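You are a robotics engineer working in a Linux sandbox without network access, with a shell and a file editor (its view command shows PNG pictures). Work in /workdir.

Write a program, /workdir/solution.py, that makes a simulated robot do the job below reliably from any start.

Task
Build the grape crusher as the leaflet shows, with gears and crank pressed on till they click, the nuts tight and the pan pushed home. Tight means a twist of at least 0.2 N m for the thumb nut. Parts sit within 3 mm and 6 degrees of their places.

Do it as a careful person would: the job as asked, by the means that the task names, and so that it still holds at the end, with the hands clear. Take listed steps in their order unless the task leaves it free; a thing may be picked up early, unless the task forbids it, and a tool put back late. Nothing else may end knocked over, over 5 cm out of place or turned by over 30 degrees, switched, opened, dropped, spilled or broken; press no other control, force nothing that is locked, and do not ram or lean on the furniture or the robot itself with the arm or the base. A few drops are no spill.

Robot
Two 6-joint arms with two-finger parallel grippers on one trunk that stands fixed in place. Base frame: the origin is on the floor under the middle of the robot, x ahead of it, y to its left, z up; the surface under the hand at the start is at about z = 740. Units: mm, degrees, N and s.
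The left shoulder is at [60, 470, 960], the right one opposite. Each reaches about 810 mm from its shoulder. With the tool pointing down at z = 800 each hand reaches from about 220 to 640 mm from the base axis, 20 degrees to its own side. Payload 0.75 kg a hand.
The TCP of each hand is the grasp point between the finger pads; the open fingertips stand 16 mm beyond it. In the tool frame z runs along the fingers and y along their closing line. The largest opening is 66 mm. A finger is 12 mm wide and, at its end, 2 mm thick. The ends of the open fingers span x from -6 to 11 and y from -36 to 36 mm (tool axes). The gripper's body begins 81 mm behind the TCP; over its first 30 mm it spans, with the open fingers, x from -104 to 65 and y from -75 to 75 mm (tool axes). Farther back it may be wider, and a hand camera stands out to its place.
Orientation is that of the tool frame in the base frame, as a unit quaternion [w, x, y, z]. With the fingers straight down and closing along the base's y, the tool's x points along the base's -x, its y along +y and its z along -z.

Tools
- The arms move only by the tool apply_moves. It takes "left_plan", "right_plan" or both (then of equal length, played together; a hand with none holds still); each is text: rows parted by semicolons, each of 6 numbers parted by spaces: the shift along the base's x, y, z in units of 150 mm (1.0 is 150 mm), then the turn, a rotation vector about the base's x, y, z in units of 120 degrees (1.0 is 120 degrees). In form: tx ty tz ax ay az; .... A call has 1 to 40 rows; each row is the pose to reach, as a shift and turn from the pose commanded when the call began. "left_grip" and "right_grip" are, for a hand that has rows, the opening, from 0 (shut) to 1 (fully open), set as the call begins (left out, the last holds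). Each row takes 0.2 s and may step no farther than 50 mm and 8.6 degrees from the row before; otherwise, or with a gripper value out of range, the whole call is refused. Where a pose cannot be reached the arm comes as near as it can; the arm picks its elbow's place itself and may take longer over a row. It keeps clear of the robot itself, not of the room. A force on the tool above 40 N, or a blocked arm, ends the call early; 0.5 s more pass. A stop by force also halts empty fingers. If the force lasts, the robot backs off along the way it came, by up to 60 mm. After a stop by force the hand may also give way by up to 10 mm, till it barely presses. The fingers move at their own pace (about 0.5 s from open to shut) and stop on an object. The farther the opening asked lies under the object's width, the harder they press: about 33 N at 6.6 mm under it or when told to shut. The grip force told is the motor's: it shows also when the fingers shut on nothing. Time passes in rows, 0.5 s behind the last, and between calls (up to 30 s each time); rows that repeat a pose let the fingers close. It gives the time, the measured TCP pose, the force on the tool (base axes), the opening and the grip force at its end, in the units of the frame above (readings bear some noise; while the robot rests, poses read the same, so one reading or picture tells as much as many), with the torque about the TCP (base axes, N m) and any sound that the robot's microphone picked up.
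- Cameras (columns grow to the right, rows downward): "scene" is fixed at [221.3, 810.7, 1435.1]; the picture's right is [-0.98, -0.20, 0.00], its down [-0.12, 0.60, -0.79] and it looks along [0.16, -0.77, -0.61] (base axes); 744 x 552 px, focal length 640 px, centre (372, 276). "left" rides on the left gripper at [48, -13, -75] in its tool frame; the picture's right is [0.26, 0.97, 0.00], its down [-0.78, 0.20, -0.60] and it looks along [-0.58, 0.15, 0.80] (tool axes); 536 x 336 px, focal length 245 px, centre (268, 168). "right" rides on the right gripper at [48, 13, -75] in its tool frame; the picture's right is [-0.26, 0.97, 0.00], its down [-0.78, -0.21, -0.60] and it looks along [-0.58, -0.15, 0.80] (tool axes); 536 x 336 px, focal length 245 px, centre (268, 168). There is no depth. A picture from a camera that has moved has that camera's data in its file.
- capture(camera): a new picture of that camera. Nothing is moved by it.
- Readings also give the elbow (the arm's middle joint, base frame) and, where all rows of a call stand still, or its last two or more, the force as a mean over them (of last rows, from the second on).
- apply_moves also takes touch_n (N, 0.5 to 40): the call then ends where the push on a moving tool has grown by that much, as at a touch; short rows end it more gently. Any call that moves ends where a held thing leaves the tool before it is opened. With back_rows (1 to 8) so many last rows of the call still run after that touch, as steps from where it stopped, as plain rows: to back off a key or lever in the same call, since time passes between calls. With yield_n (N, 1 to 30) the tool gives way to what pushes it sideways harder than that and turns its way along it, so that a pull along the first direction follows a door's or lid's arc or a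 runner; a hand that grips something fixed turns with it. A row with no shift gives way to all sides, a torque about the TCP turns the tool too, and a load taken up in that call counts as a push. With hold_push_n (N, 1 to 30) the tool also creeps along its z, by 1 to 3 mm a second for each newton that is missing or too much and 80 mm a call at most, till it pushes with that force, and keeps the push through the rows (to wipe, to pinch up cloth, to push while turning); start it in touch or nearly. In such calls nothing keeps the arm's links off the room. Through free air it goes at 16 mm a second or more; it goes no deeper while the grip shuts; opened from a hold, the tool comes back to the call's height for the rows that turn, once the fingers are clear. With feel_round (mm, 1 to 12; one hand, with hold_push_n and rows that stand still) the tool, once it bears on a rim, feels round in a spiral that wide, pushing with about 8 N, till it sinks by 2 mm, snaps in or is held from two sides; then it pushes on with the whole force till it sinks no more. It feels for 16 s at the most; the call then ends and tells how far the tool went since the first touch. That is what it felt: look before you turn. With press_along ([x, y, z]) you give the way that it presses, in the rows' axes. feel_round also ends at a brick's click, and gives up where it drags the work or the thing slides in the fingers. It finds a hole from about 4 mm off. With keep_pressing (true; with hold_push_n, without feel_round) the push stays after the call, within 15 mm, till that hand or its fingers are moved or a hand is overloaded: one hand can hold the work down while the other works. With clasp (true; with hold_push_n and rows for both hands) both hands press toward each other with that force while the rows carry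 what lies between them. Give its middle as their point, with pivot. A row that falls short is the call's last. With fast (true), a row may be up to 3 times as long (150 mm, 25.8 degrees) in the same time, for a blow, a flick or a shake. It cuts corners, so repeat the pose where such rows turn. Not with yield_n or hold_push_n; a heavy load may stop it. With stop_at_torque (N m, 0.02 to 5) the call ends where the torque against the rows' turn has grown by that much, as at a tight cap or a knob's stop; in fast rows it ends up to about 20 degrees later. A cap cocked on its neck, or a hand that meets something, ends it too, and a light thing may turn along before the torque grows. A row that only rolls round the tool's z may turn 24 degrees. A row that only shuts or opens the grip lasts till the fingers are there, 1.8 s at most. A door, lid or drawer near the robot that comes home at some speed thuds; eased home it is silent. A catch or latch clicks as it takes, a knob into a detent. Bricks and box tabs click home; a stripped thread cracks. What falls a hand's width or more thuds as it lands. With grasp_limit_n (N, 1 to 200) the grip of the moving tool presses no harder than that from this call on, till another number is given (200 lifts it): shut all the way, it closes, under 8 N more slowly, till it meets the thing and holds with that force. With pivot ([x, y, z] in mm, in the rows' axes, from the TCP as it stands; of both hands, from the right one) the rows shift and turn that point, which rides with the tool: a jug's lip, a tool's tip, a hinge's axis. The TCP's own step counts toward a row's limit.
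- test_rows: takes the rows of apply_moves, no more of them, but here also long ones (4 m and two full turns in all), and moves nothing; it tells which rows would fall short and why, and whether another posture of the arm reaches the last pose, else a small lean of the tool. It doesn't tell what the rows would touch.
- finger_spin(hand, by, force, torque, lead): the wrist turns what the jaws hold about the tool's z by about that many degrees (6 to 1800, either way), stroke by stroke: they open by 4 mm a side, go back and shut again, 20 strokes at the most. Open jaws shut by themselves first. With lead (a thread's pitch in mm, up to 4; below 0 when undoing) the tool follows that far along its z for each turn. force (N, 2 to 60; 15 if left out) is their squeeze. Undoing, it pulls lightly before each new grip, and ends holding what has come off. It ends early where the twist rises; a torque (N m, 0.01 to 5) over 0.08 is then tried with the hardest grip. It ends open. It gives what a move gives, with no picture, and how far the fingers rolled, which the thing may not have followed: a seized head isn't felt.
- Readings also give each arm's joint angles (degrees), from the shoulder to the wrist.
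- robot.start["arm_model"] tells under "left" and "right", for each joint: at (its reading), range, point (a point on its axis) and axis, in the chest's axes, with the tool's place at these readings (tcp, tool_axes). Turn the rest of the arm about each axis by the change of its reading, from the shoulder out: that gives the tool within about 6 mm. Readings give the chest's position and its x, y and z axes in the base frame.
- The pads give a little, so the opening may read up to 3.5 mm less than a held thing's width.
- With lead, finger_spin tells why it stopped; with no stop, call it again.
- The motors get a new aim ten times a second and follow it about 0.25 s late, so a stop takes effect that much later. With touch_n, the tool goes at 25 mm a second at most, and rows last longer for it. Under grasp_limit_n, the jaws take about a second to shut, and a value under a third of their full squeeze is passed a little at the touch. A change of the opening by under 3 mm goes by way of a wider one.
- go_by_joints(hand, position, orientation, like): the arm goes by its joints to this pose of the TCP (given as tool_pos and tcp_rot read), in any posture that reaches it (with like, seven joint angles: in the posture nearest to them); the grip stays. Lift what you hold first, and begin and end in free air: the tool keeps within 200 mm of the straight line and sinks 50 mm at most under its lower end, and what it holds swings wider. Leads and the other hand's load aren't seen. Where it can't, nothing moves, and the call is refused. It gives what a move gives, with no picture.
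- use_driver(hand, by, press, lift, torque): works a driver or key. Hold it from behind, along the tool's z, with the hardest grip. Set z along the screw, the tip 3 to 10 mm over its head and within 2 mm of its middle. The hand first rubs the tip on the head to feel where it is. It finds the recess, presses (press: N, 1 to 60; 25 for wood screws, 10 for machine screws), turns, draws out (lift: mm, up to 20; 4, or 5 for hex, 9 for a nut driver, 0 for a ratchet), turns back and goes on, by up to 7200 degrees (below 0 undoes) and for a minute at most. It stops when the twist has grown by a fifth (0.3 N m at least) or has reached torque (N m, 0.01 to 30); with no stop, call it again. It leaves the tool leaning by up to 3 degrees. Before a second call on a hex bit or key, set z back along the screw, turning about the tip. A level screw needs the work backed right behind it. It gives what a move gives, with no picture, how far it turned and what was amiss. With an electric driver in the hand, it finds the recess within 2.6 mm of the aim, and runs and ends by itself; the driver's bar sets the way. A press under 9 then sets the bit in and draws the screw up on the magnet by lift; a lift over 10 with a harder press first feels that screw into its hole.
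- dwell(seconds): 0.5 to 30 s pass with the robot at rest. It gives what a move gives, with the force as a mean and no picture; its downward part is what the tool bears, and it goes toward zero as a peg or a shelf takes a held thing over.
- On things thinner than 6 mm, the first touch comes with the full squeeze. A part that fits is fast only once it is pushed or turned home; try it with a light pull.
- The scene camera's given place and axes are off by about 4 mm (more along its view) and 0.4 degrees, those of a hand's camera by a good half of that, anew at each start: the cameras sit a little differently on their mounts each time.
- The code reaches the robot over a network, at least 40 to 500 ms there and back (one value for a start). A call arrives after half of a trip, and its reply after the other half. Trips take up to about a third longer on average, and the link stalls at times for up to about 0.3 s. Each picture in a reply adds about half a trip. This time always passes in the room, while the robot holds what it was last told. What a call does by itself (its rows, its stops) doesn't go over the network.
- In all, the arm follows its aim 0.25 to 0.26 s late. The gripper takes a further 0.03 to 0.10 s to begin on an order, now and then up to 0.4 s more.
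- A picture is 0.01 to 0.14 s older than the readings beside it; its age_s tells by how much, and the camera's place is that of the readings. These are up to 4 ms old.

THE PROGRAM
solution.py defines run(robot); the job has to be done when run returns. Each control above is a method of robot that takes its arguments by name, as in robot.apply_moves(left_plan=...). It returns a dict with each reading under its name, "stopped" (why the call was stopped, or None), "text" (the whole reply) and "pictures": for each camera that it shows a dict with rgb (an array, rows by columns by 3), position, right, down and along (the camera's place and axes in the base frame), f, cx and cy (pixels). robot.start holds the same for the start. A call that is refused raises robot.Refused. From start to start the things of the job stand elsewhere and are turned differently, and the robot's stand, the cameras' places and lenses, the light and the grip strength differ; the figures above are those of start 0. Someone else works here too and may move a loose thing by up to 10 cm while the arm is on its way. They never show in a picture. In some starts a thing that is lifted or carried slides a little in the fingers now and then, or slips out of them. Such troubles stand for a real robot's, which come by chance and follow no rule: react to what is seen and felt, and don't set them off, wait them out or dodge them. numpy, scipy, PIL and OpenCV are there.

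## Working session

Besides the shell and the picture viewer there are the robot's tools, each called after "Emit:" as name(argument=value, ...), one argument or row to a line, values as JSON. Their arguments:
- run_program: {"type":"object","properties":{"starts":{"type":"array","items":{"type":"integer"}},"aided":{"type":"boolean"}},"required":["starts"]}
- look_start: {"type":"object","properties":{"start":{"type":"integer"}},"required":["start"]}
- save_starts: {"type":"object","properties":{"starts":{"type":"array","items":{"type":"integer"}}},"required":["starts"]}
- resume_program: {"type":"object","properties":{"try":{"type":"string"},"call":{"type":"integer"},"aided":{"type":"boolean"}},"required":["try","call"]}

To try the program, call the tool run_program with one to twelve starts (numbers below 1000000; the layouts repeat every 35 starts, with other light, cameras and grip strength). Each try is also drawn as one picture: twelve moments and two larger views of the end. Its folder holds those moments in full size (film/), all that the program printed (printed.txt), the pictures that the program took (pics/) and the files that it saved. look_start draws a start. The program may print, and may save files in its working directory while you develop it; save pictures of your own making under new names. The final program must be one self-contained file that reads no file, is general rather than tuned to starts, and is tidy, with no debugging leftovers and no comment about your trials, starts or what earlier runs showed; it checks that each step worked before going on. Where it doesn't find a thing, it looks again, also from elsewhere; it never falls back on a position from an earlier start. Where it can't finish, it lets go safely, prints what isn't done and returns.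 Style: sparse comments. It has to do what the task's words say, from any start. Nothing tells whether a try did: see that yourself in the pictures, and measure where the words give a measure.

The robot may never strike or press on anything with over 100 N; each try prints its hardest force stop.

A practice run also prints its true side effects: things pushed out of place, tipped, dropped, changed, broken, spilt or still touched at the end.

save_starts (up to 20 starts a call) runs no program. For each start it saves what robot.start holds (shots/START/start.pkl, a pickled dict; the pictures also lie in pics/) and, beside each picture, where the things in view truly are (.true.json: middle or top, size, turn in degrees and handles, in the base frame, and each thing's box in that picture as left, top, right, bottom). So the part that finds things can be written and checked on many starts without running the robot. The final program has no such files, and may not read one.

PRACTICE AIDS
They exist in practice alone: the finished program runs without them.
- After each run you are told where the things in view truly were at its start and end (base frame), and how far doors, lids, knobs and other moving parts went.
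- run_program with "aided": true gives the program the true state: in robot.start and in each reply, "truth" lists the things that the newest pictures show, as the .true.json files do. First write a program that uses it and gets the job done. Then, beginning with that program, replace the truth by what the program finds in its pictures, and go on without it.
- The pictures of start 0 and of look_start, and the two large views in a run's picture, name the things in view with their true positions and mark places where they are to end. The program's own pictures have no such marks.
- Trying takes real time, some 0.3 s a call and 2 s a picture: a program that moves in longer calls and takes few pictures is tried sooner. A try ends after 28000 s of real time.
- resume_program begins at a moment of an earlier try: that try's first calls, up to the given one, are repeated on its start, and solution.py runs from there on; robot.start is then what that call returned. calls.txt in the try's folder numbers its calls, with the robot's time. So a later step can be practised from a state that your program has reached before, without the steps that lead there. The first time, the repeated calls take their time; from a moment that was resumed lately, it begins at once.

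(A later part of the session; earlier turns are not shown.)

```bash
cd /workdir && ls src tools && wc -l src/*.py && cat src/a_geom.py src/b_models.py
```

```text
src:
a_geom.py
b_models.py
c_kin.py
d_view.py
e1.py
e2.py
e_calib.py
f_arm.py
g_room.py
h_find.py
i_loose.py
j_plan.py
t1.py
t2.py
t3.py
t4.py
t5.py
t6.py
v_core.py
x_base.py
x_dev.py

tools:
b1.py
b2.py
b3.py
b4.py
b5.py
c1.py
c10.py
c11.py
c12.py
c13.py
c14.py
c2.py
c3.py
c4.py
c5.py
c6.py
c7.py
c8.py
c9.py
crop.py
d1.py
d10.py
d11.py
d12.py
d13.py
d2.py
d3.py
d4.py
d5.py
d6.py
d7.py
d8.py
d9.py
dev.py
dev2.py
g1.py
grid.py
lg.py
lg2.py
lg3.py
lg4.py
lg5.py
lg6.py
lg7.py
mont.py
p1.py
prep.py
r1.py
truth.py
zoom.py
   198 src/a_geom.py
   102 src/b_models.py
    69 src/c_kin.py
   218 src/d_view.py
    20 src/e1.py
    22 src/e2.py
   128 src/e_calib.py
   191 src/f_arm.py
   197 src/g_room.py
   155 src/h_find.py
   160 src/i_loose.py
   210 src/j_plan.py
    28 src/t1.py
    22 src/t2.py
    28 src/t3.py
     6 src/t4.py
    30 src/t5.py
    21 src/t6.py
   165 src/v_core.py
   135 src/x_base.py
    29 src/x_dev.py
  2134 total
"""Builds the grape crusher with two arms, guided by edge models of its parts in the hand cameras."""
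import itertools
import math

import cv2
import numpy as np
from scipy.spatial import ConvexHull
from scipy.spatial.transform import Rotation

TABLE, BOARD = 740.0, 751.0
X, Y, Z = np.eye(3)


class Trouble(Exception):
    """A step did not work."""


# ---------------------------------------------------------------- geometry (mm, degrees)

def unit(v):
    v = np.asarray(v, float)
    return v / np.maximum(np.linalg.norm(v, axis=-1, keepdims=True), 1e-12)


def norm(v):
    return float(np.linalg.norm(v))


def angle(a, b):
    return math.degrees(math.acos(np.clip(unit(a) @ unit(b), -1, 1)))


def rot(axis, deg):
    x, y, z = axis
    c, s = math.cos(math.radians(deg)), math.sin(math.radians(deg))
    d = 1 - c
    return np.array([[c + x * x * d, x * y * d - z * s, x * z * d + y * s],
                     [x * y * d + z * s, c + y * y * d, y * z * d - x * s],
                     [x * z * d - y * s, y * z * d + x * s, c + z * z * d]])


def rmat(v):
    return rot(unit(v), norm(v))


def rvec(R):
    return np.degrees(Rotation.from_matrix(R).as_rotvec())


def onto(a, b):
    """The least rotation that takes direction a to b."""
    axis = np.cross(a, b)
    if norm(axis) < 1e-9:
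        axis = np.cross(a, X if abs(a[0]) < 0.9 else Y)
    return rot(unit(axis), angle(a, b))


def pose(R=None, p=(0, 0, 0)):
    T = np.eye(4)
    if R is not None:
        T[:3, :3] = R
    T[:3, 3] = p
    return T


def at(*p):
    return pose(None, p)


def inv(T):
    return pose(T[:3, :3].T, -T[:3, :3].T @ T[:3, 3])


def put(T, P):
    return np.asarray(P, float) @ T[:3, :3].T + T[:3, 3]


def shifted(T, d):
    return pose(T[:3, :3], T[:3, 3] + d)


def moved(T, d):
    """T turned by d[:3] about its own origin and shifted by d[3:], in base axes."""
    return pose(rmat(d[:3]) @ T[:3, :3], T[:3, 3] + d[3:])


def gap(T, T0):
    return np.r_[rvec(T[:3, :3] @ T0[:3, :3].T), T[:3, 3] - T0[:3, 3]]


def about(point, R):
    return pose(R, point - R @ point)


def spread(turn, shift, R=np.eye(3)):
    """A pose covariance from standard deviations about and along the axes of R."""
    B = np.kron(np.eye(2), R)
    return B @ np.diag(np.r_[np.ones(3) * turn, np.ones(3) * shift] ** 2) @ B.T


def box(x0, x1, y0, y1, z0, z1):
    return np.array([[x, y, z] for x in (x0, x1) for y in (y0, y1) for z in (z0, z1)], float)


def prism(outline, axis, a0, a1):
    return np.array([np.insert(np.array(q, float), axis, a) for q in outline for a in (a0, a1)])


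def ring(axis, c, r, n=24):
    a = np.arange(n) * 2 * np.pi / n
    P = np.zeros((n, 3))
    P[:, (axis + 1) % 3], P[:, (axis + 2) % 3] = r * np.cos(a), r * np.sin(a)
    return P + c


def cyl(axis, c, r, a0, a1, n=24):
    e = np.eye(3)[axis]
    return np.vstack([ring(axis, c + a0 * e, r, n), ring(axis, c + a1 * e, r, n)])


class Shape:
    """A union of convex solids with sample points along its edges; marks are outlines drawn on a face."""

    def __init__(self, solids, step, marks=()):
        self.solids = solids
        self.V = np.vstack(list(solids) + [m for m, _ in marks])
        planes, edges, base = [], [], 0
        for k, S in enumerate(solids):
            hull = ConvexHull(S)
            eq = hull.equations
            planes.append(eq[np.unique(np.round(eq, 4) + 0.0, axis=0, return_index=True)[1]])
            for i, tri in enumerate(hull.simplices):
                for j, o in enumerate(hull.neighbors[i]):
                    if o > i and eq[i, :3] @ eq[o, :3] < 0.9995:
                        a, b = np.delete(tri, j) + base
                        edges.append((a, b, eq[i, :3], eq[o, :3], k))
            base += len(S)
        for M, n in marks:
            edges += [(base + i, base + (i + 1) % len(M), n, n, -1) for i in range(len(M))]
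            base += len(M)
        self.first = np.cumsum([0] + [len(p) for p in planes[:-1]])
        self.planes = np.vstack(planes)
        rows = []
        for a, b, n1, n2, k in edges:
            length = norm(self.V[a] - self.V[b])
            m = max(1, round(length / step))
            rows += [(a, b, (i + 0.5) / m, k, length / m, *n1, *n2) for i in range(m)]
        rows = np.array(rows)
        a, b, t = rows[:, 0].astype(int), rows[:, 1].astype(int), rows[:, 2:3]
        P, n1, n2 = self.V[a] * (1 - t) + self.V[b] * t, rows[:, 5:8], rows[:, 8:11]
        cos = (n1 * n2).sum(1, keepdims=True)
        out = [self.depth(P + 0.1 * d) > 0 for d in (unit(n1 * cos - n2) + 0.3 * n1, unit(n2 * cos - n1) + 0.3 * n2, n1 + n2)]
        mark, convex, hollow = rows[:, 3] < 0, out[0] & out[1] & out[2], (out[0] ^ out[1]) & ~out[2]
        self.a, self.b, self.t = a, b, t
        self.P, self.T, self.n1, self.n2, self.length = P, unit(self.V[b] - self.V[a]), n1, n2, rows[:, 4]
        self.round, self.hollow = (cos[:, 0] > 0.85) & ~mark, hollow & ~mark
        self.keep(mark | convex | hollow)
        self.dots = np.vstack([self.V, self.P])
        self.low, self.high = self.V.min(0), self.V.max(0)
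        self.mid = (self.low + self.high) / 2
        self.radius = np.linalg.norm(self.V - self.mid, axis=1).max()

    def keep(self, which):
        for name in ('a', 'b', 't', 'P', 'T', 'n1', 'n2', 'length', 'round', 'hollow'):
            setattr(self, name, getattr(self, name)[which])

    def depth(self, P):
        """Roughly the distance of each point from the shape, below zero inside."""
        return np.maximum.reduceat(P @ self.planes[:, :3].T + self.planes[:, 3], self.first, axis=1).min(1)

    def hides(self, eye, P, grow=-0.05):
        d0 = self.planes[:, :3] @ eye + self.planes[:, 3] - grow
        rate = (P - eye) @ self.planes[:, :3].T
        rate[np.abs(rate) < 1e-9] = -1e-9
        t = -d0 / rate
        enter = np.maximum.reduceat(np.where(rate < 0, t, 0.0), self.first, axis=1)
        leave = np.minimum.reduceat(np.where(rate > 0, t, 1.0), self.first, axis=1)
        return (enter < leave).any(1)

    def seen(self, eye):
        """Indices of the edge samples in sight from eye, and which of them lie on an outline."""
        f1, f2 = (((eye - self.P) * n).sum(1) > 0 for n in (self.n1, self.n2))
        i = np.flatnonzero(np.where(self.round, f1 ^ f2, f1 | f2))
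        i = i[~self.hides(eye, self.P[i])]
        return i, (f1 ^ f2)[i] & ~self.hollow[i]


def apart(a, A, b, B, enough):
    """Roughly the gap between two placed shapes, if it is less than enough."""
    C = inv(B) @ A
    middle = put(C, a.mid)
    if norm(middle - np.clip(middle, b.low, b.high)) > a.radius + enough:
        return enough
    for shape, P in ((b, put(C, a.dots)), (a, put(inv(C), b.dots))):
        P = P[((P > shape.low - enough) & (P < shape.high + enough)).all(1)]
        if len(P):
            enough = min(enough, shape.depth(P).min())
    return enough


# ---------------------------------------------------------------- shapes (x away from the robot, y to its left, as built in)

def frame_shape():
    S = [box(-92, 66, -100, 100, 0, 9), box(44, 56, -92, 92, 9, 87), box(-56, -44, -92, 92, 57, 87)]
    for s in (-1, 1):
        for t in (-1, 1):
            S.append(prism([(t * 92, 87), (t * 31.5, 87), (t * 31.5, 112.5), (t * 32.7, 115), (t * 92, 115)], 0, s * 44, s * 56))
            S.append(cyl(2, np.array([s * 50, t * 80, 0]), 2.8, 115, 142, 16))
        S.append(prism([(-10.5, 87), (10.5, 87), (10.5, 112.5), (9.3, 115), (-9.3, 115), (-10.5, 112.5)], 0, s * 44, s * 56))
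        S.append(prism([(-56, s * 92), (-56, s * 47.5), (-53, s * 45.5), (-44, s * 45.5), (-44, s * 92)], 2, 9, 57))
        S += [box(-44, 44, s * 92, s * 84, 9, 115), box(-44, 44, s * 45.5, s * 51, 9, 57)]
    return Shape(S, 4)


def finger_shape():
    blade = [(x, y, 16) for x in (8.36, -1.54) for y in (-0.12, 1.17)]
    blade += [(21.75, 5.87, -54), (-26.95, 7, -54), (18.98, 23.89, -36.52), (-19.61, 23.89, -36.52), (21.75, 24.83, -54), (-26.95, 24.83, -54)]
    return Shape([np.array(blade), cyl(1, np.array([18.8, 0, -49.7]), 8.3, 6.2, 26, 18), box(-18, 19.2, 7.3, 25.7, -81, -54)], 2)


def roller_board_shape():
    S = [box(-119.7, 179.5, -227.3, 31.7, 0, 10.5)]
    for x, y in itertools.product((-50, 50), (0, -70)):
        S.append(box(x - 4, x + 4, y - 14, y + 14, 10.5, 30))
        S += [prism([(y + t * 14, 30), (y + t * 5.6, 30), (y + t * 5.6, 36), (y + t * 7.8, 40.7), (y + t * 14, 40.7)], 0, x - 4, x + 4) for t in (-1, 1)]
    for y in (-136.1, -200.1):
        S += [box(50.3, 61.7, y - 10.8, y + 10.8, 10.5, 69.5), cyl(0, np.array([0, y, 56.3]), 3.3, 30.5, 50.3, 12)]
    return Shape(S, 4)


def hopper_board_shape():
    return Shape([box(-76, 223.3, -41.7, 217.5, 0, 10.5), box(23.6, 35.3, -10.8, 10.8, 10.5, 95), cyl(0, Z * 82, 3.3, 2, 23.6, 12)], 4)


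def leaflet_shape():
    shape = Shape([prism([(0, 4), (150, 264), (190, 4)], 1, -211, 211)], 8)
    shape.keep(shape.P[:, 0] < shape.P[:, 2] * 0.577)
    return shape


def pan_shape():
    S = [box(-48, 48, -42.4, 42.4, -21.6, -19.6), box(-73.6, -49.8, -8, 8, -7, 7)]
    for s in (-1, 1):
        S += [box(s * 47.8, s * 49.8, -40.4, 40.4, -21.6, 21.6), box(-45.8, 45.8, s * 42.4, s * 44.4, -21.6, 21.6)]
        S += [prism(np.array([(49.8, 40.4), (48.6, 43.2), (45.8, 44.4), (45.8, 42.4), (47.8, 40.4)]) * [s, t], 2, -21.6, 21.6) for t in (-1, 1)]
    return Shape(S, 3)


def hopper_shape():
    S, rims = [], ((38.6, 33.1, 1.7), (44.8, 42, 47.8))
    for s in (-1, 1):
        S += [box(s * 38.6, s * 57, -90.2, 90.2, 0, 1.7), box(-38.6, 38.6, s * 33.1, s * 90.2, 0, 1.7)]
        S.append(np.array([(s * (x + d), t * (y + d), z) for x, y, z in rims for d in (0, 1.7) for t in (-1, 1)]))
        S.append(np.array([(t * (x + d), s * (y + d), z) for x, y, z in rims for d in (0, 1.7) for t in (-1, 1)]))
    return Shape(S, 3, [(ring(2, np.array([x, y, 1.7]), 3.7, 12), Z) for x, y in STUDS])


def block_shape():
    S = [box(-9, 9, -10, 10, -8.3, -0.9)]
    for s in (-1, 1):
        S.append(prism([(s * 10, -0.9), (s * 5.4, -0.9), (s * 5.4, 4.8), (s * 10, 8.3)], 0, -9, 9))
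        S += [box(t * 9, t * 6.4, s * 10, s * 13.9, -8.3, 8.3) for t in (-1, 1)]
    return Shape(S, 1.5)


def roller_shape(tip, radius):
    o = np.zeros(3)
    return Shape([cyl(0, o, 19.6, -39.6, 39.6, 32), cyl(0, o, 5, -60.3, 60, 16), cyl(0, o, radius, -tip, -60.3, 16)], 3)


def bar_shape():
    holes = [(ring(2, np.array([0, y, z]), 3.6, 12), n) for y in (-80, 80) for z, n in ((9, Z), (0.5, -Z))]
    shape = Shape([box(-7, 7, -90, 90, 0.5, 9)] + [box(-5.4, 5.4, s * 11.4, s * 30.7, -9, 0.5) for s in (-1, 1)], 3, holes)
    shape.length[np.abs(shape.P[:, 1]) > 75] *= 2.5
    return shape


def gear_shape(bore):
    tooth = prism([(16.8, 2.9), (21, 1.7), (23.4, 0.8), (23.4, -0.8), (21, -1.7), (16.8, -2.9)], 0, -5.35, 5.35)
    S = [cyl(0, np.zeros(3), 17.8, -5.35, 5.35)] + [tooth @ rot(X, 30 * k).T for k in range(12)]
    return Shape(S, 2.5, [(ring(0, s * 5.35 * X, bore, 16), s * X) for s in (-1, 1)])


def crank_shape():
    knob = np.vstack([cyl(0, Z * -46.3, 8.7, -30.2, -8.8, 16), cyl(0, Z * -46.3, 7, -35.2, -2.8, 16)])
    S = [cyl(0, np.zeros(3), 10.6, -9.2, 9.2), box(-2.8, 4.8, -6.6, 6.6, -51.2, 0), knob]
    return Shape(S, 2, [(ring(0, s * 9.2 * X, 6, 16), s * X) for s in (-1, 1)])


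def nut_shape():
    o = np.zeros(3)
    return Shape([cyl(2, o, 12.9, -3, 8), cyl(2, o, 6.5, -8, -3, 16)], 2, [(ring(2, s * 8 * Z, 3, 12), s * Z) for s in (-1, 1)])


STUDS = list(itertools.product((50, -50), (80, -80)))
FRAME, FINGER, LEAFLET = frame_shape(), finger_shape(), leaflet_shape()
FIXTURES = {'frame': FRAME, 'roller board': roller_board_shape(), 'hopper board': hopper_board_shape()}
SHAPES = {'pan': pan_shape(), 'hopper': hopper_shape(), 'block': block_shape(), 'bar': bar_shape(), 'nut': nut_shape(),
          'short roller': roller_shape(70.3, 4.1), 'long roller': roller_shape(90.5, 4.8),
          'yellow gear': gear_shape(5), 'red gear': gear_shape(5.9), 'crank': crank_shape()}
```

```bash
cd /workdir && cat src/c_kin.py src/f_arm.py
```

```text
# ---------------------------------------------------------------- the arms' geometry

SIDE = {'left': -1, 'right': 1}
RANGE = np.array([[-100, -90, 24, -145, 10, -168], [110, 67, 168, 145, 119, 168.0]])
DOWN = np.diag([-1.0, 1.0, -1.0])
UPPER, FORE, HAND = np.array([59.6, 0, 299.9]), 300.0, 199.7


def shoulder(h):
    return np.array([60, -470 * SIDE[h], 960.0])


def chain(h, q):
    """The tool's pose, and each joint's axis and a point on it."""
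    s = SIDE[h]
    A = rot(Z, s * q[0]) @ rot(Y, q[1])
    B = A @ rot(Y, q[2])
    C = B @ rot(Z, s * q[3])
    R = C @ rot(Y, q[4]) @ rot(Z, s * q[5])
    base = shoulder(h)
    elbow = base + A @ UPPER
    wrist = elbow + B[:, 2] * FORE
    axes = np.array([s * Z, A[:, 1], A[:, 1], s * B[:, 2], C[:, 1], s * R[:, 2]])
    return pose(R, wrist + R[:, 2] * HAND), axes, np.array([base, base, elbow, wrist, wrist, wrist])


def fk(h, q):
    return chain(h, q)[0]


def jacobian(h, q):
    T, axes, points = chain(h, q)
    return np.hstack([axes, np.cross(axes, T[:3, 3] - points) * math.pi / 180]).T


def ik(h, T):
    """The joint angles for the poses T with the elbow up and the wrist unflipped; NaN where they are out of reach."""
    s, R = SIDE[h], T[..., :3, :3]
    x, y, z = np.moveaxis(T[..., :3, 3] - R[..., 2] * HAND - shoulder(h), -1, 0)
    upper, kink = norm(UPPER), math.atan2(UPPER[0], UPPER[2])
    d = np.sqrt(x * x + y * y + z * z)
    d = np.where((d > 130) & (d < upper + FORE - 0.3), d, np.nan)
    q0 = np.arctan2(y, x)
    q1 = np.arctan2(np.hypot(x, y), z) - np.arccos((upper ** 2 + d * d - FORE ** 2) / (2 * upper * d)) - kink
    q2 = math.pi + kink - np.arccos((upper ** 2 + FORE ** 2 - d * d) / (2 * upper * FORE))
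    c0, s0, c, n = (f(a)[..., None] for a in (q0, q1 + q2) for f in (np.cos, np.sin))
    out, side = c0 * R[..., 0, :] + s0 * R[..., 1, :], c0 * R[..., 1, :] - s0 * R[..., 0, :]
    up, along = c * out - n * R[..., 2, :], n * out + c * R[..., 2, :]
    q3, q4, q5 = np.arctan2(side[..., 2], up[..., 2]), np.arccos(np.clip(along[..., 2], -1, 1)), np.arctan2(along[..., 1], -along[..., 0])
    return np.degrees(np.stack([s * q0, q1, q2, s * q3, q4, s * q5], -1))


def strain(q):
    """How awkward a posture is: 0 well inside the joints' working range, infinite outside it."""
    room = np.minimum(q - RANGE[0], RANGE[1] - q)
    cost = (np.maximum(1 - room / [20, 15, 25, 60, 20, 25], 0) ** 2).sum(-1)
    return np.where((room > 0).all(-1), cost, np.inf)


def leverage(h, q):
    """Each joint's share of the arm's weight, about 1 with the arm stretched out level."""
    T, axes, points = chain(h, q)
    masses = [(1, (points[1] + points[2]) / 2, 0.8), (2, (points[2] + points[3]) / 2, 0.9), (4, T[:3, 3] - T[:3, 2] * 120, 0.9)]
    torque = np.zeros(6)
    for last, p, m in masses:
        torque[:last + 1] += m * (np.cross(p - points, -Z) * axes).sum(1)[:last + 1]
    return torque / [1, 1200, 500, 72, 72, 1]


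# ---------------------------------------------------------------- moving an arm

class Link:
    """The robot's controls and its latest readings."""

    def __init__(self, robot):
        self.robot, self.last, self.arms, self.sounds = robot, robot.start, {}, ''

    def call(self, name, **options):
        reply = getattr(self.robot, name)(**options)
        if 'left_tool_pos' in reply:
            self.last = reply
            for arm in self.arms.values():
                arm.read()
        return reply


class Arm:
    """One arm. Each joint rests within a band of friction round its command; the bands are learnt as it moves."""

    def __init__(self, link, h, cal):
        self.link, self.h, self.cal = link, h, cal
        self.held = None
        self.read()
        self.aim, self.opening = self.q.copy(), 66.0
        self.lags = np.c_[np.zeros(6), [0, 1.8, 0.9, 0.2, 0.3, 0], np.ones(6)]
        self.vague = np.tile(np.diag([0.15, 0.4, 0.15]) ** 2, (6, 1, 1))
        self.dice = np.random.default_rng(0)

    def read(self):
        r, h = self.link.last, self.h
        w, x, y, z = r[h + '_tcp_rot']
        T = pose(Rotation.from_quat([x, y, z, w]).as_matrix(), r[h + '_tool_pos'])
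        q = np.delete(np.array(r[h + '_joint angles'], float), 2)
        weight = np.repeat([1 / 0.04, 1 / 0.12], 3)
        J = jacobian(h, q) * weight[:, None]
        self.q = q + np.linalg.solve(J.T @ J + np.eye(6) / 0.08 ** 2, J.T @ (gap(T, fk(h, q)) * weight))
        self.force, self.torque = np.array(r[h + '_force']), np.array(r[h + '_wrist_torque'])
        self.width = r[h + '_gripper_width']

    @property
    def T(self):
        return self.cal.tool(self.h, self.q)

    def joints(self, T):
        return self.cal.joints(self.h, T)

    def terms(self, q, way):
        lever = leverage(self.h, q)
        band = [0.35, 0.1, 0.15, 0.13, 0.13, 0.2] + np.abs(lever) * [0, 1, 0.4, 0, 0, 0]
        return np.c_[np.ones(6), lever, -band * way]

    def band(self, q):
        """The middle and the half width of the band, as reading minus command."""
        parts = self.terms(q, -1) * self.lags
        return parts[:, 0] + parts[:, 1], np.maximum(parts[:, 2], 0.02)

    def unsure(self, by):
        self.vague[:, 0, 0] += np.square(by)

    def set_posture(self, q):
        """Goes to these joint commands, whatever the wrist's posture is now."""
        T = fk(self.h, q)
        x, y, z, w = Rotation.from_matrix(T[:3, :3]).as_quat().tolist()
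        self.link.call('go_by_joints', hand=self.h, position=T[:3, 3].tolist(), orientation=[w, x, y, z], like=np.insert(q, 2, 0).tolist())
        self.aim = q.copy()

    def send(self, aims, grip=None, free=True, **options):
        """Plays joint commands as rows; returns why it stopped early, or None."""
        before = self.q
        if grip is not None:
            options[self.h + '_grip'], self.opening = float(np.clip(grip / 66, 0, 1)), grip
        rest = list(aims)
        while rest:
            start = fk(self.h, self.aim)
            rows = np.array(list(itertools.takewhile(lambda d: norm(d[:3]) < 160, (gap(fk(self.h, q), start) for q in rest[:40]))))
            options[self.h + '_plan'] = '; '.join(' '.join('%.6f' % v for v in np.r_[d[3:] / 150, d[:3] / 120]) for d in rows)
            reply = self.link.call('apply_moves', **options)
            self.aim, rest = rest[len(rows) - 1].copy(), rest[len(rows):]
            self.unsure(0.04 + 0.001 * min(norm(rows[-1, 3:]), 100) + (norm(rows[-1, :3]) > 1e-4) * np.array([0.05, 0.08, 0.15, 0.2, 0.2, 0.2]))
            if reply['stopped']:
                self.aim = self.q.copy()
                self.unsure(0.8)
                return reply['stopped']
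            if 'out of reach' in reply['text']:
                self.set_posture(self.q)
                return 'out of reach'
        if free:
            self.learn(before, aims)
        return None

    def learn(self, before, aims):
        """Corrects the bands by where the joints came to rest."""
        middle, half = self.band(self.q)
        q, way, last = before, np.zeros(6), aims[-1]
        for aim in aims:
            new = np.clip(q, aim + middle - half, aim + middle + half)
            dragged = np.abs(new - q) > 0.01
            q, way, last = new, np.where(dragged, np.sign(new - q), way), np.where(dragged, aim, last)
        went = self.q - before
        moving = np.abs(went) > 0.11
        way = np.where((way == 0) & moving, np.sign(went), way)
        for j, f in enumerate(self.terms(self.q, way)):
            surprise = self.q[j] - last[j] - f @ self.lags[j]
            if way[j] and (moving[j] or surprise * way[j] < 0):
                gain = self.vague[j] @ f / (f @ self.vague[j] @ f + 0.1 ** 2)
                self.lags[j] += gain * surprise
                self.vague[j] -= np.outer(gain, f @ self.vague[j])

    def rows(self, marks, step):
        """Cuts a path through joint commands into rows of at most step mm."""
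        out, last = [], self.aim
        for q in marks:
            size = np.abs(q - last).max()
            probe = [fk(self.h, last + (q - last) * t) for t in np.linspace(0, 1, 2 + int(size / 15))]
            gaps = np.array([gap(a, b) for a, b in zip(probe[1:], probe)]) * (len(probe) - 1)
            turn, shift = np.linalg.norm(gaps.reshape(-1, 2, 3), axis=2).max(0)
            n = max(1, math.ceil(max(shift / step, turn / 8, size / 14)))
            out += [last + (q - last) * (i + 1) / n for i in range(n)]
            last = q
        return out

    def follow(self, path, step=45.0, **options):
        """Moves the joints through the path, each command leading its joint across the band."""
        last, marks = self.q, []
        for n, q in enumerate(path):
            way, size = np.clip((q - last) / 0.05, -1, 1), np.abs(q - last).max()
            shares = ([0.4 / size] if n == 0 and size > 1 else []) + [1 - d / size for d in (2.5, 0.6) if n == len(path) - 1 and size > 2 * d]
            for share in shares + [1]:
                middle, half = self.band(last + (q - last) * share)
                marks.append(last + (q - last) * share - middle + half * way)
            last = q
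        return self.send(self.rows(marks, step), **options)

    def line(self, T, pace=10.0, start=None):
        """The joints along the straight way to T."""
        start = self.T if start is None else start
        d = gap(T, start)
        n = max(1, math.ceil(max(norm(d[3:]) / pace, norm(d[:3]) / (pace / 2))))
        path = [self.joints(moved(start, d * i / n)) for i in range(n + 1)]
        if np.abs(np.diff(path, axis=0)).max() > 60:
            raise Trouble('the wrist would have to flip')
        return path[1:]

    def shift(self, to, point=(0, 0, 0), along=Z, pace=3.0, start=None, **options):
        """Brings a point of the tool straight to a place by rows without a turn, which the arm follows best.

        Each row is the one that misses least over draws of the bands; a miss along one way counts less."""
        q = self.q if start is None else start
        first = self.cal.tool(self.h, q)
        origin, command, aim, aims = put(first, point), fk(self.h, self.aim), self.aim, []
        draws = self.lags + np.einsum('jab,njb->nja', np.linalg.cholesky(self.vague), self.dice.normal(size=(16, 6, 3)))
        low, high = ((self.terms(q, way) * draws).sum(2) for way in (1, -1))
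        low, high, Q = np.minimum(low, q - aim + 0.03), np.maximum(high, q - aim - 0.03), np.tile(q, (16, 1))
        W = np.diag([0.3] * 3 + [1.0] * 3)
        W[3:, 3:] -= 0.65 * np.outer(along, along)
        n = max(1, math.ceil(norm(to - origin) / pace))
        for i in range(n):
            T, J, K = self.cal.tool(self.h, q), jacobian(self.h, q), np.linalg.inv(jacobian(self.h, aim))[:, 3:]
            J[3:] += np.cross(J[:3].T, T[:3, :3] @ point).T * math.pi / 180
            need = np.r_[gap(first, T)[:3], origin + (to - origin) * (i + 1) / n - put(T, point)]
            best = need[3:]
            for size in (9, 4, 1.5, 0.6, 0.2):
                U = best + self.dice.normal(size=(300, 3)) * size * (np.arange(300) > 0)[:, None]
                A = (aim + U @ K.T)[:, None]
                miss = ((np.clip(Q, A + low, A + high) - q) @ J.T - need) @ W
                best = U[((miss ** 2).sum(2).mean(1) + 0.0005 * ((U - need[3:]) ** 2).sum(1)).argmin()]
            m = max(1, math.ceil(norm(best) / (pace + 2)))
            aims += [ik(self.h, shifted(command, best * (k + 1) / m)) for k in range(m)]
            command, aim = shifted(command, best), aims[-1]
            if not np.isfinite(aim).all():
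                raise Trouble('a pose is out of reach')
            Q = np.clip(Q, aim + low, aim + high)
            q = Q.mean(0)
        self.meant = q
        return self.send(aims, **options)

    def settle(self, T, point=(0, 0, 0), within=0.4, along=Z, tries=7):
        """Corrects in small steps till a point of the tool is where the pose T has it, less exactly along one way."""
        for n in range(tries):
            miss, turn = put(T, point) - put(self.T, point), norm(gap(T, self.T)[:3])
            if norm(miss - 0.7 * along * (miss @ along)) < within and (turn < 1.3 or n > 2):
                return True
            if self.follow([self.joints(T)]) if turn > 1.3 and n <= 2 else self.shift(put(T, point), point, along):
                return False
        return False

    def grip(self, width, rows=1, **options):
        return self.send([self.aim] * rows, grip=width, free=False, **options)
```

```bash
cd /workdir && cat src/g_room.py
```

```text
# ---------------------------------------------------------------- the work place

def hand_shapes(h):
    blade = FINGER.solids[0].copy()
    blade[:4] = [(x, y, 16) for x in (9.5, -4) for y in (0, 2)]
    body = [box(-18, 18, -75, 75, -98, -73), box(-24, 24, -26, 26, -130, -98), box(-36, 36, -36, 36, -235, -125),
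            prism([(-104, -88), (-62, -100), (-20, -115), (-20, -140), (-108, -122)], 1, -23, 23),
            put(nominal_mount(h), box(-9, 9, -9, 9, -19, -1))]
    return Shape([blade] + FINGER.solids[1:], 3), Shape(body, 7)


HANDS = {h: hand_shapes(h) for h in SIDE}
TRUNK = Shape([box(-300, 175, -610, 610, 740, 840)] + [cyl(2, shoulder(h) * [1, 1, 0], r, 840, z, 12) for h in SIDE for r, z in ((115, 860), (88, 1030))], 60)
WALL = -645.0
PARKED = np.array([-12, -42, 130, 0, 85, 0.0])
ON_BOARDS = {'short roller': ('roller board', at(0, 0, 36)), 'long roller': ('roller board', at(0, -70, 36)),
             'yellow gear': ('roller board', at(42.5, -136.1, 55.3)), 'red gear': ('roller board', at(42.5, -200.1, 55.3)),
             'crank': ('hopper board', at(12.6, 0, 80.5))}


class Thing:
    """Something on the table; its pose is kept relative to a fixture if it has an anchor."""

    def __init__(self, cal, kind, shape, local, anchor=None, state='fixed'):
        self.cal, self.kind, self.shape, self.local, self.anchor, self.state = cal, kind, shape, local, anchor, state
        self.way = -X * 26 if kind.endswith(('gear', 'crank')) else Z * 25

    @property
    def T(self):
        return self.cal.fixture(self.anchor) @ self.local if self.anchor else self.local

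    def put_at(self, T, anchor=None):
        self.anchor, self.local = anchor, inv(self.cal.fixture(anchor)) @ T if anchor else T


def leaning(azimuth, tilt, roll):
    """The tool's axes when it points down, tilted toward an azimuth."""
    return rot(rot(Z, azimuth) @ -Y, tilt) @ rot(Z, azimuth + roll) @ DOWN


class Bench:
    """What stands where, and how the hands get about and look."""

    def __init__(self, robot):
        self.link, self.cal, self.things, self.wall = Link(robot), Calibration(), [], -600.0
        self.arms = self.link.arms = {h: Arm(self.link, h, self.cal) for h in SIDE}

    def add(self, kind, shape, local, anchor=None, state='fixed'):
        self.things.append(Thing(self.cal, kind, shape, local, anchor, state))
        return self.things[-1]

    def around(self, *skip):
        return [(t.shape, t.T) for t in self.things if t.state != 'held' and t not in skip]

    def ground(self, P):
        """The height of the table or the board under each point."""
        z = np.full(np.shape(P)[:-1], TABLE)
        for t in self.things:
            if t.kind.endswith('board'):
                Q = put(inv(t.T), P)[..., :2]
                z[((Q > t.shape.low[:2]) & (Q < t.shape.high[:2])).all(-1)] = TABLE + 10.5
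        return z

    def gap_to(self, shape, T, others, enough):
        low = put(T, shape.V).min(0)
        enough = min(enough, low[2] - TABLE, low[1] - self.wall)
        for other, U in others + [(TRUNK, np.eye(4))] * bool(low[0] < 200):
            enough = apart(shape, T, other, U, enough)
        return enough

    def room(self, h, T, width, others, enough=8.0):
        """The free space round a hand; its body needs more of it than its fingers."""
        finger, body = HANDS[h]
        enough = self.gap_to(body, T, others, enough + 4) - 4
        for L in jaws(width):
            enough = self.gap_to(finger, T @ L, others, enough)
        return enough

    def way_is_clear(self, arm, marks, others):
        def room(T):
            free = self.room(arm.h, T, arm.width, others, 16)
            return self.gap_to(arm.held.shape, T @ arm.hold, others, free) if arm.held else free

        ends = [self.cal.tool(arm.h, q) for q in (marks[0], marks[-1])]
        rooms = [room(T) for T in ends]
        for a, b in zip(marks, marks[1:]):
            for share in np.linspace(0, 1, 2 + int(np.abs(b - a).max() / 2.5))[1:]:
                T = self.cal.tool(arm.h, a + (b - a) * share)
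                if chain(arm.h, a + (b - a) * share)[2][2, 1] < self.wall + 50:
                    return False
                if room(T) < min(15, *(r - 1.5 + 0.2 * norm(T[:3, 3] - E[:3, 3]) for r, E in zip(rooms, ends))):
                    return False
        return True

    def travel(self, arm, goal, step=45.0):
        """Goes to a pose or to joint angles by a way that is clear of everything known."""
        for other in self.arms.values():
            if other is not arm and np.abs(other.q - PARKED).max() > 8:
                self.route(other, PARKED, 45.0)
        self.route(arm, arm.joints(goal) if goal.ndim == 2 else goal, step)

    def route(self, arm, goal, step):
        def lifts(q):
            T = self.cal.tool(arm.h, q)
            found = [[]]
            for up, back in ((0, 60), (50, 0), (60, 50), (120, 0), (130, 50), (210, 40)):
                via = self.cal.roughly(arm.h, shifted(T, Z * up - T[:3, 2] * back))
                if np.isfinite(strain(via)) and np.abs(via - q).max() < 70:
                    found.append([via])
            return found

        high = np.array([(arm.q[0] + goal[0]) / 2, -25, 95, 0, 80, (arm.q[5] + goal[5]) / 2])
        routes = [[arm.q] + a + middle + b + [goal] for a in lifts(arm.q) for b in lifts(goal) for middle in ([], [high])]
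        routes.sort(key=lambda r: np.abs(np.diff(r, axis=0) * [1, 1, 1, 0.5, 0.5, 0.3]).max(1).sum() + 3 * len(r))
        others = self.around()
        for marks in routes:
            if self.way_is_clear(arm, marks, others):
                stop = arm.follow(marks[1:], step)
                if stop:
                    raise Trouble('the %s arm was stopped on its way: %s' % (arm.h, stop))
                return
        raise Trouble('the %s arm finds no free way' % arm.h)

    # ------------------------------------------------------------ looking

    def view_of(self, arm, picture):
        view = View(picture)
        view.hand, view.q, view.T = arm.h, arm.q.copy(), self.cal.camera(arm.h, arm.q)
        view.set_fingers(arm.T, arm.width)
        return view

    def snap(self, arm, calibrate=True):
        view = self.view_of(arm, self.link.call('capture', camera=arm.h)['pictures'][arm.h])
        if calibrate and not arm.held:
            self.calibrate(view)
        return view

    def refresh(self, *views):
        for view in views:
            view.place(self.cal.camera(view.hand, view.q))

    def calibrate(self, view, names=tuple(FIXTURES)):
        """Fits the fixtures that a view shows, and learns from them."""
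        taken = False
        for thing in self.things:
            if thing.kind in names:
                self.refresh(view)
                T, doubt = self.cal.expect(view, thing.kind)
                others = self.around(thing)
                sight = Sight(view, thing.shape, T, others)
                if len(sight.i) > 40 and sight.lines(T)[3].sum() > 250:
                    fit = locate(view, thing.shape, T, doubt, others, spread(0.12, 0.3) if thing.kind == 'frame' else spread(0.4, 1.5))
                    if fit.support > 0.6 and fit.strain < 30:
                        self.cal.add(view, thing.kind, fit)
                        taken = True
        self.refresh(view)
        return taken

    def viewpoints(self, h, point, distance):
        """Tool poses that show a point over the fingertips, with their joints and what they cost."""
        x, y, _ = point - shoulder(h)
        outward = math.degrees(math.atan2(y, x))
        R = [leaning(outward + a, tilt, roll) for tilt in (0, 18, 34, 50) for a in ((-70, -35, 0, 35, 70) if tilt else (0,))
             for roll in range(-135, 181, 45)]
        spot = self.cal.mount(h)[:3, 3] + unit([-0.29, -0.06 * SIDE[h], 1]) * distance
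        T = np.array([pose(r, point - r @ spot) for r in R])
        q = self.cal.roughly(h, T)
        return T, q, strain(q) + np.abs((q - self.arms[h].q) * [1, 1, 1, 0.6, 0.6, 0.5]).max(1) / 90

    def look_at(self, point, distance, arms=None, unlike=(), skip=(), slope=55, size=12):
        """Takes a picture of a point, from another side than the views that it shall be unlike."""
        others, options = self.around(*skip), []
        rim = point + np.array([[0, 0, 0], [1, 0, 0], [-1, 0, 0], [0, 1, 0], [0, -1, 0]]) * size
        for arm in arms or self.arms.values():
            for T, q, cost in zip(*self.viewpoints(arm.h, point, distance)):
                if np.isfinite(cost):
                    eye = put(T, self.cal.mount(arm.h)[:3, 3])
                    cost += ((angle(point - eye, -Z) - 90 + slope) / 25) ** 2
                    cost += sum(3 * max(1 - angle(point - eye, point - v.eye) / 40, 0) for v in unlike)
                    options.append((cost, arm, T, eye))
        best = None
        for cost, arm, T, eye in sorted(options, key=lambda o: o[0]):
            if best and cost > best[0]:
                break
            if self.room(arm.h, T, 66, self.around(), 20) > 14:
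                cost += 4 * np.any([shape.hides(put(inv(U), eye), put(inv(U), rim)) for shape, U in others] or [[False]], 0).mean()
                if not best or cost < best[0]:
                    best = cost, arm, T
        if not best:
            raise Trouble('no hand can look at a place')
        _, arm, T = best
        self.travel(arm, T)
        if arm.opening < 60 and not arm.held:
            arm.grip(66)
        return self.snap(arm)
```

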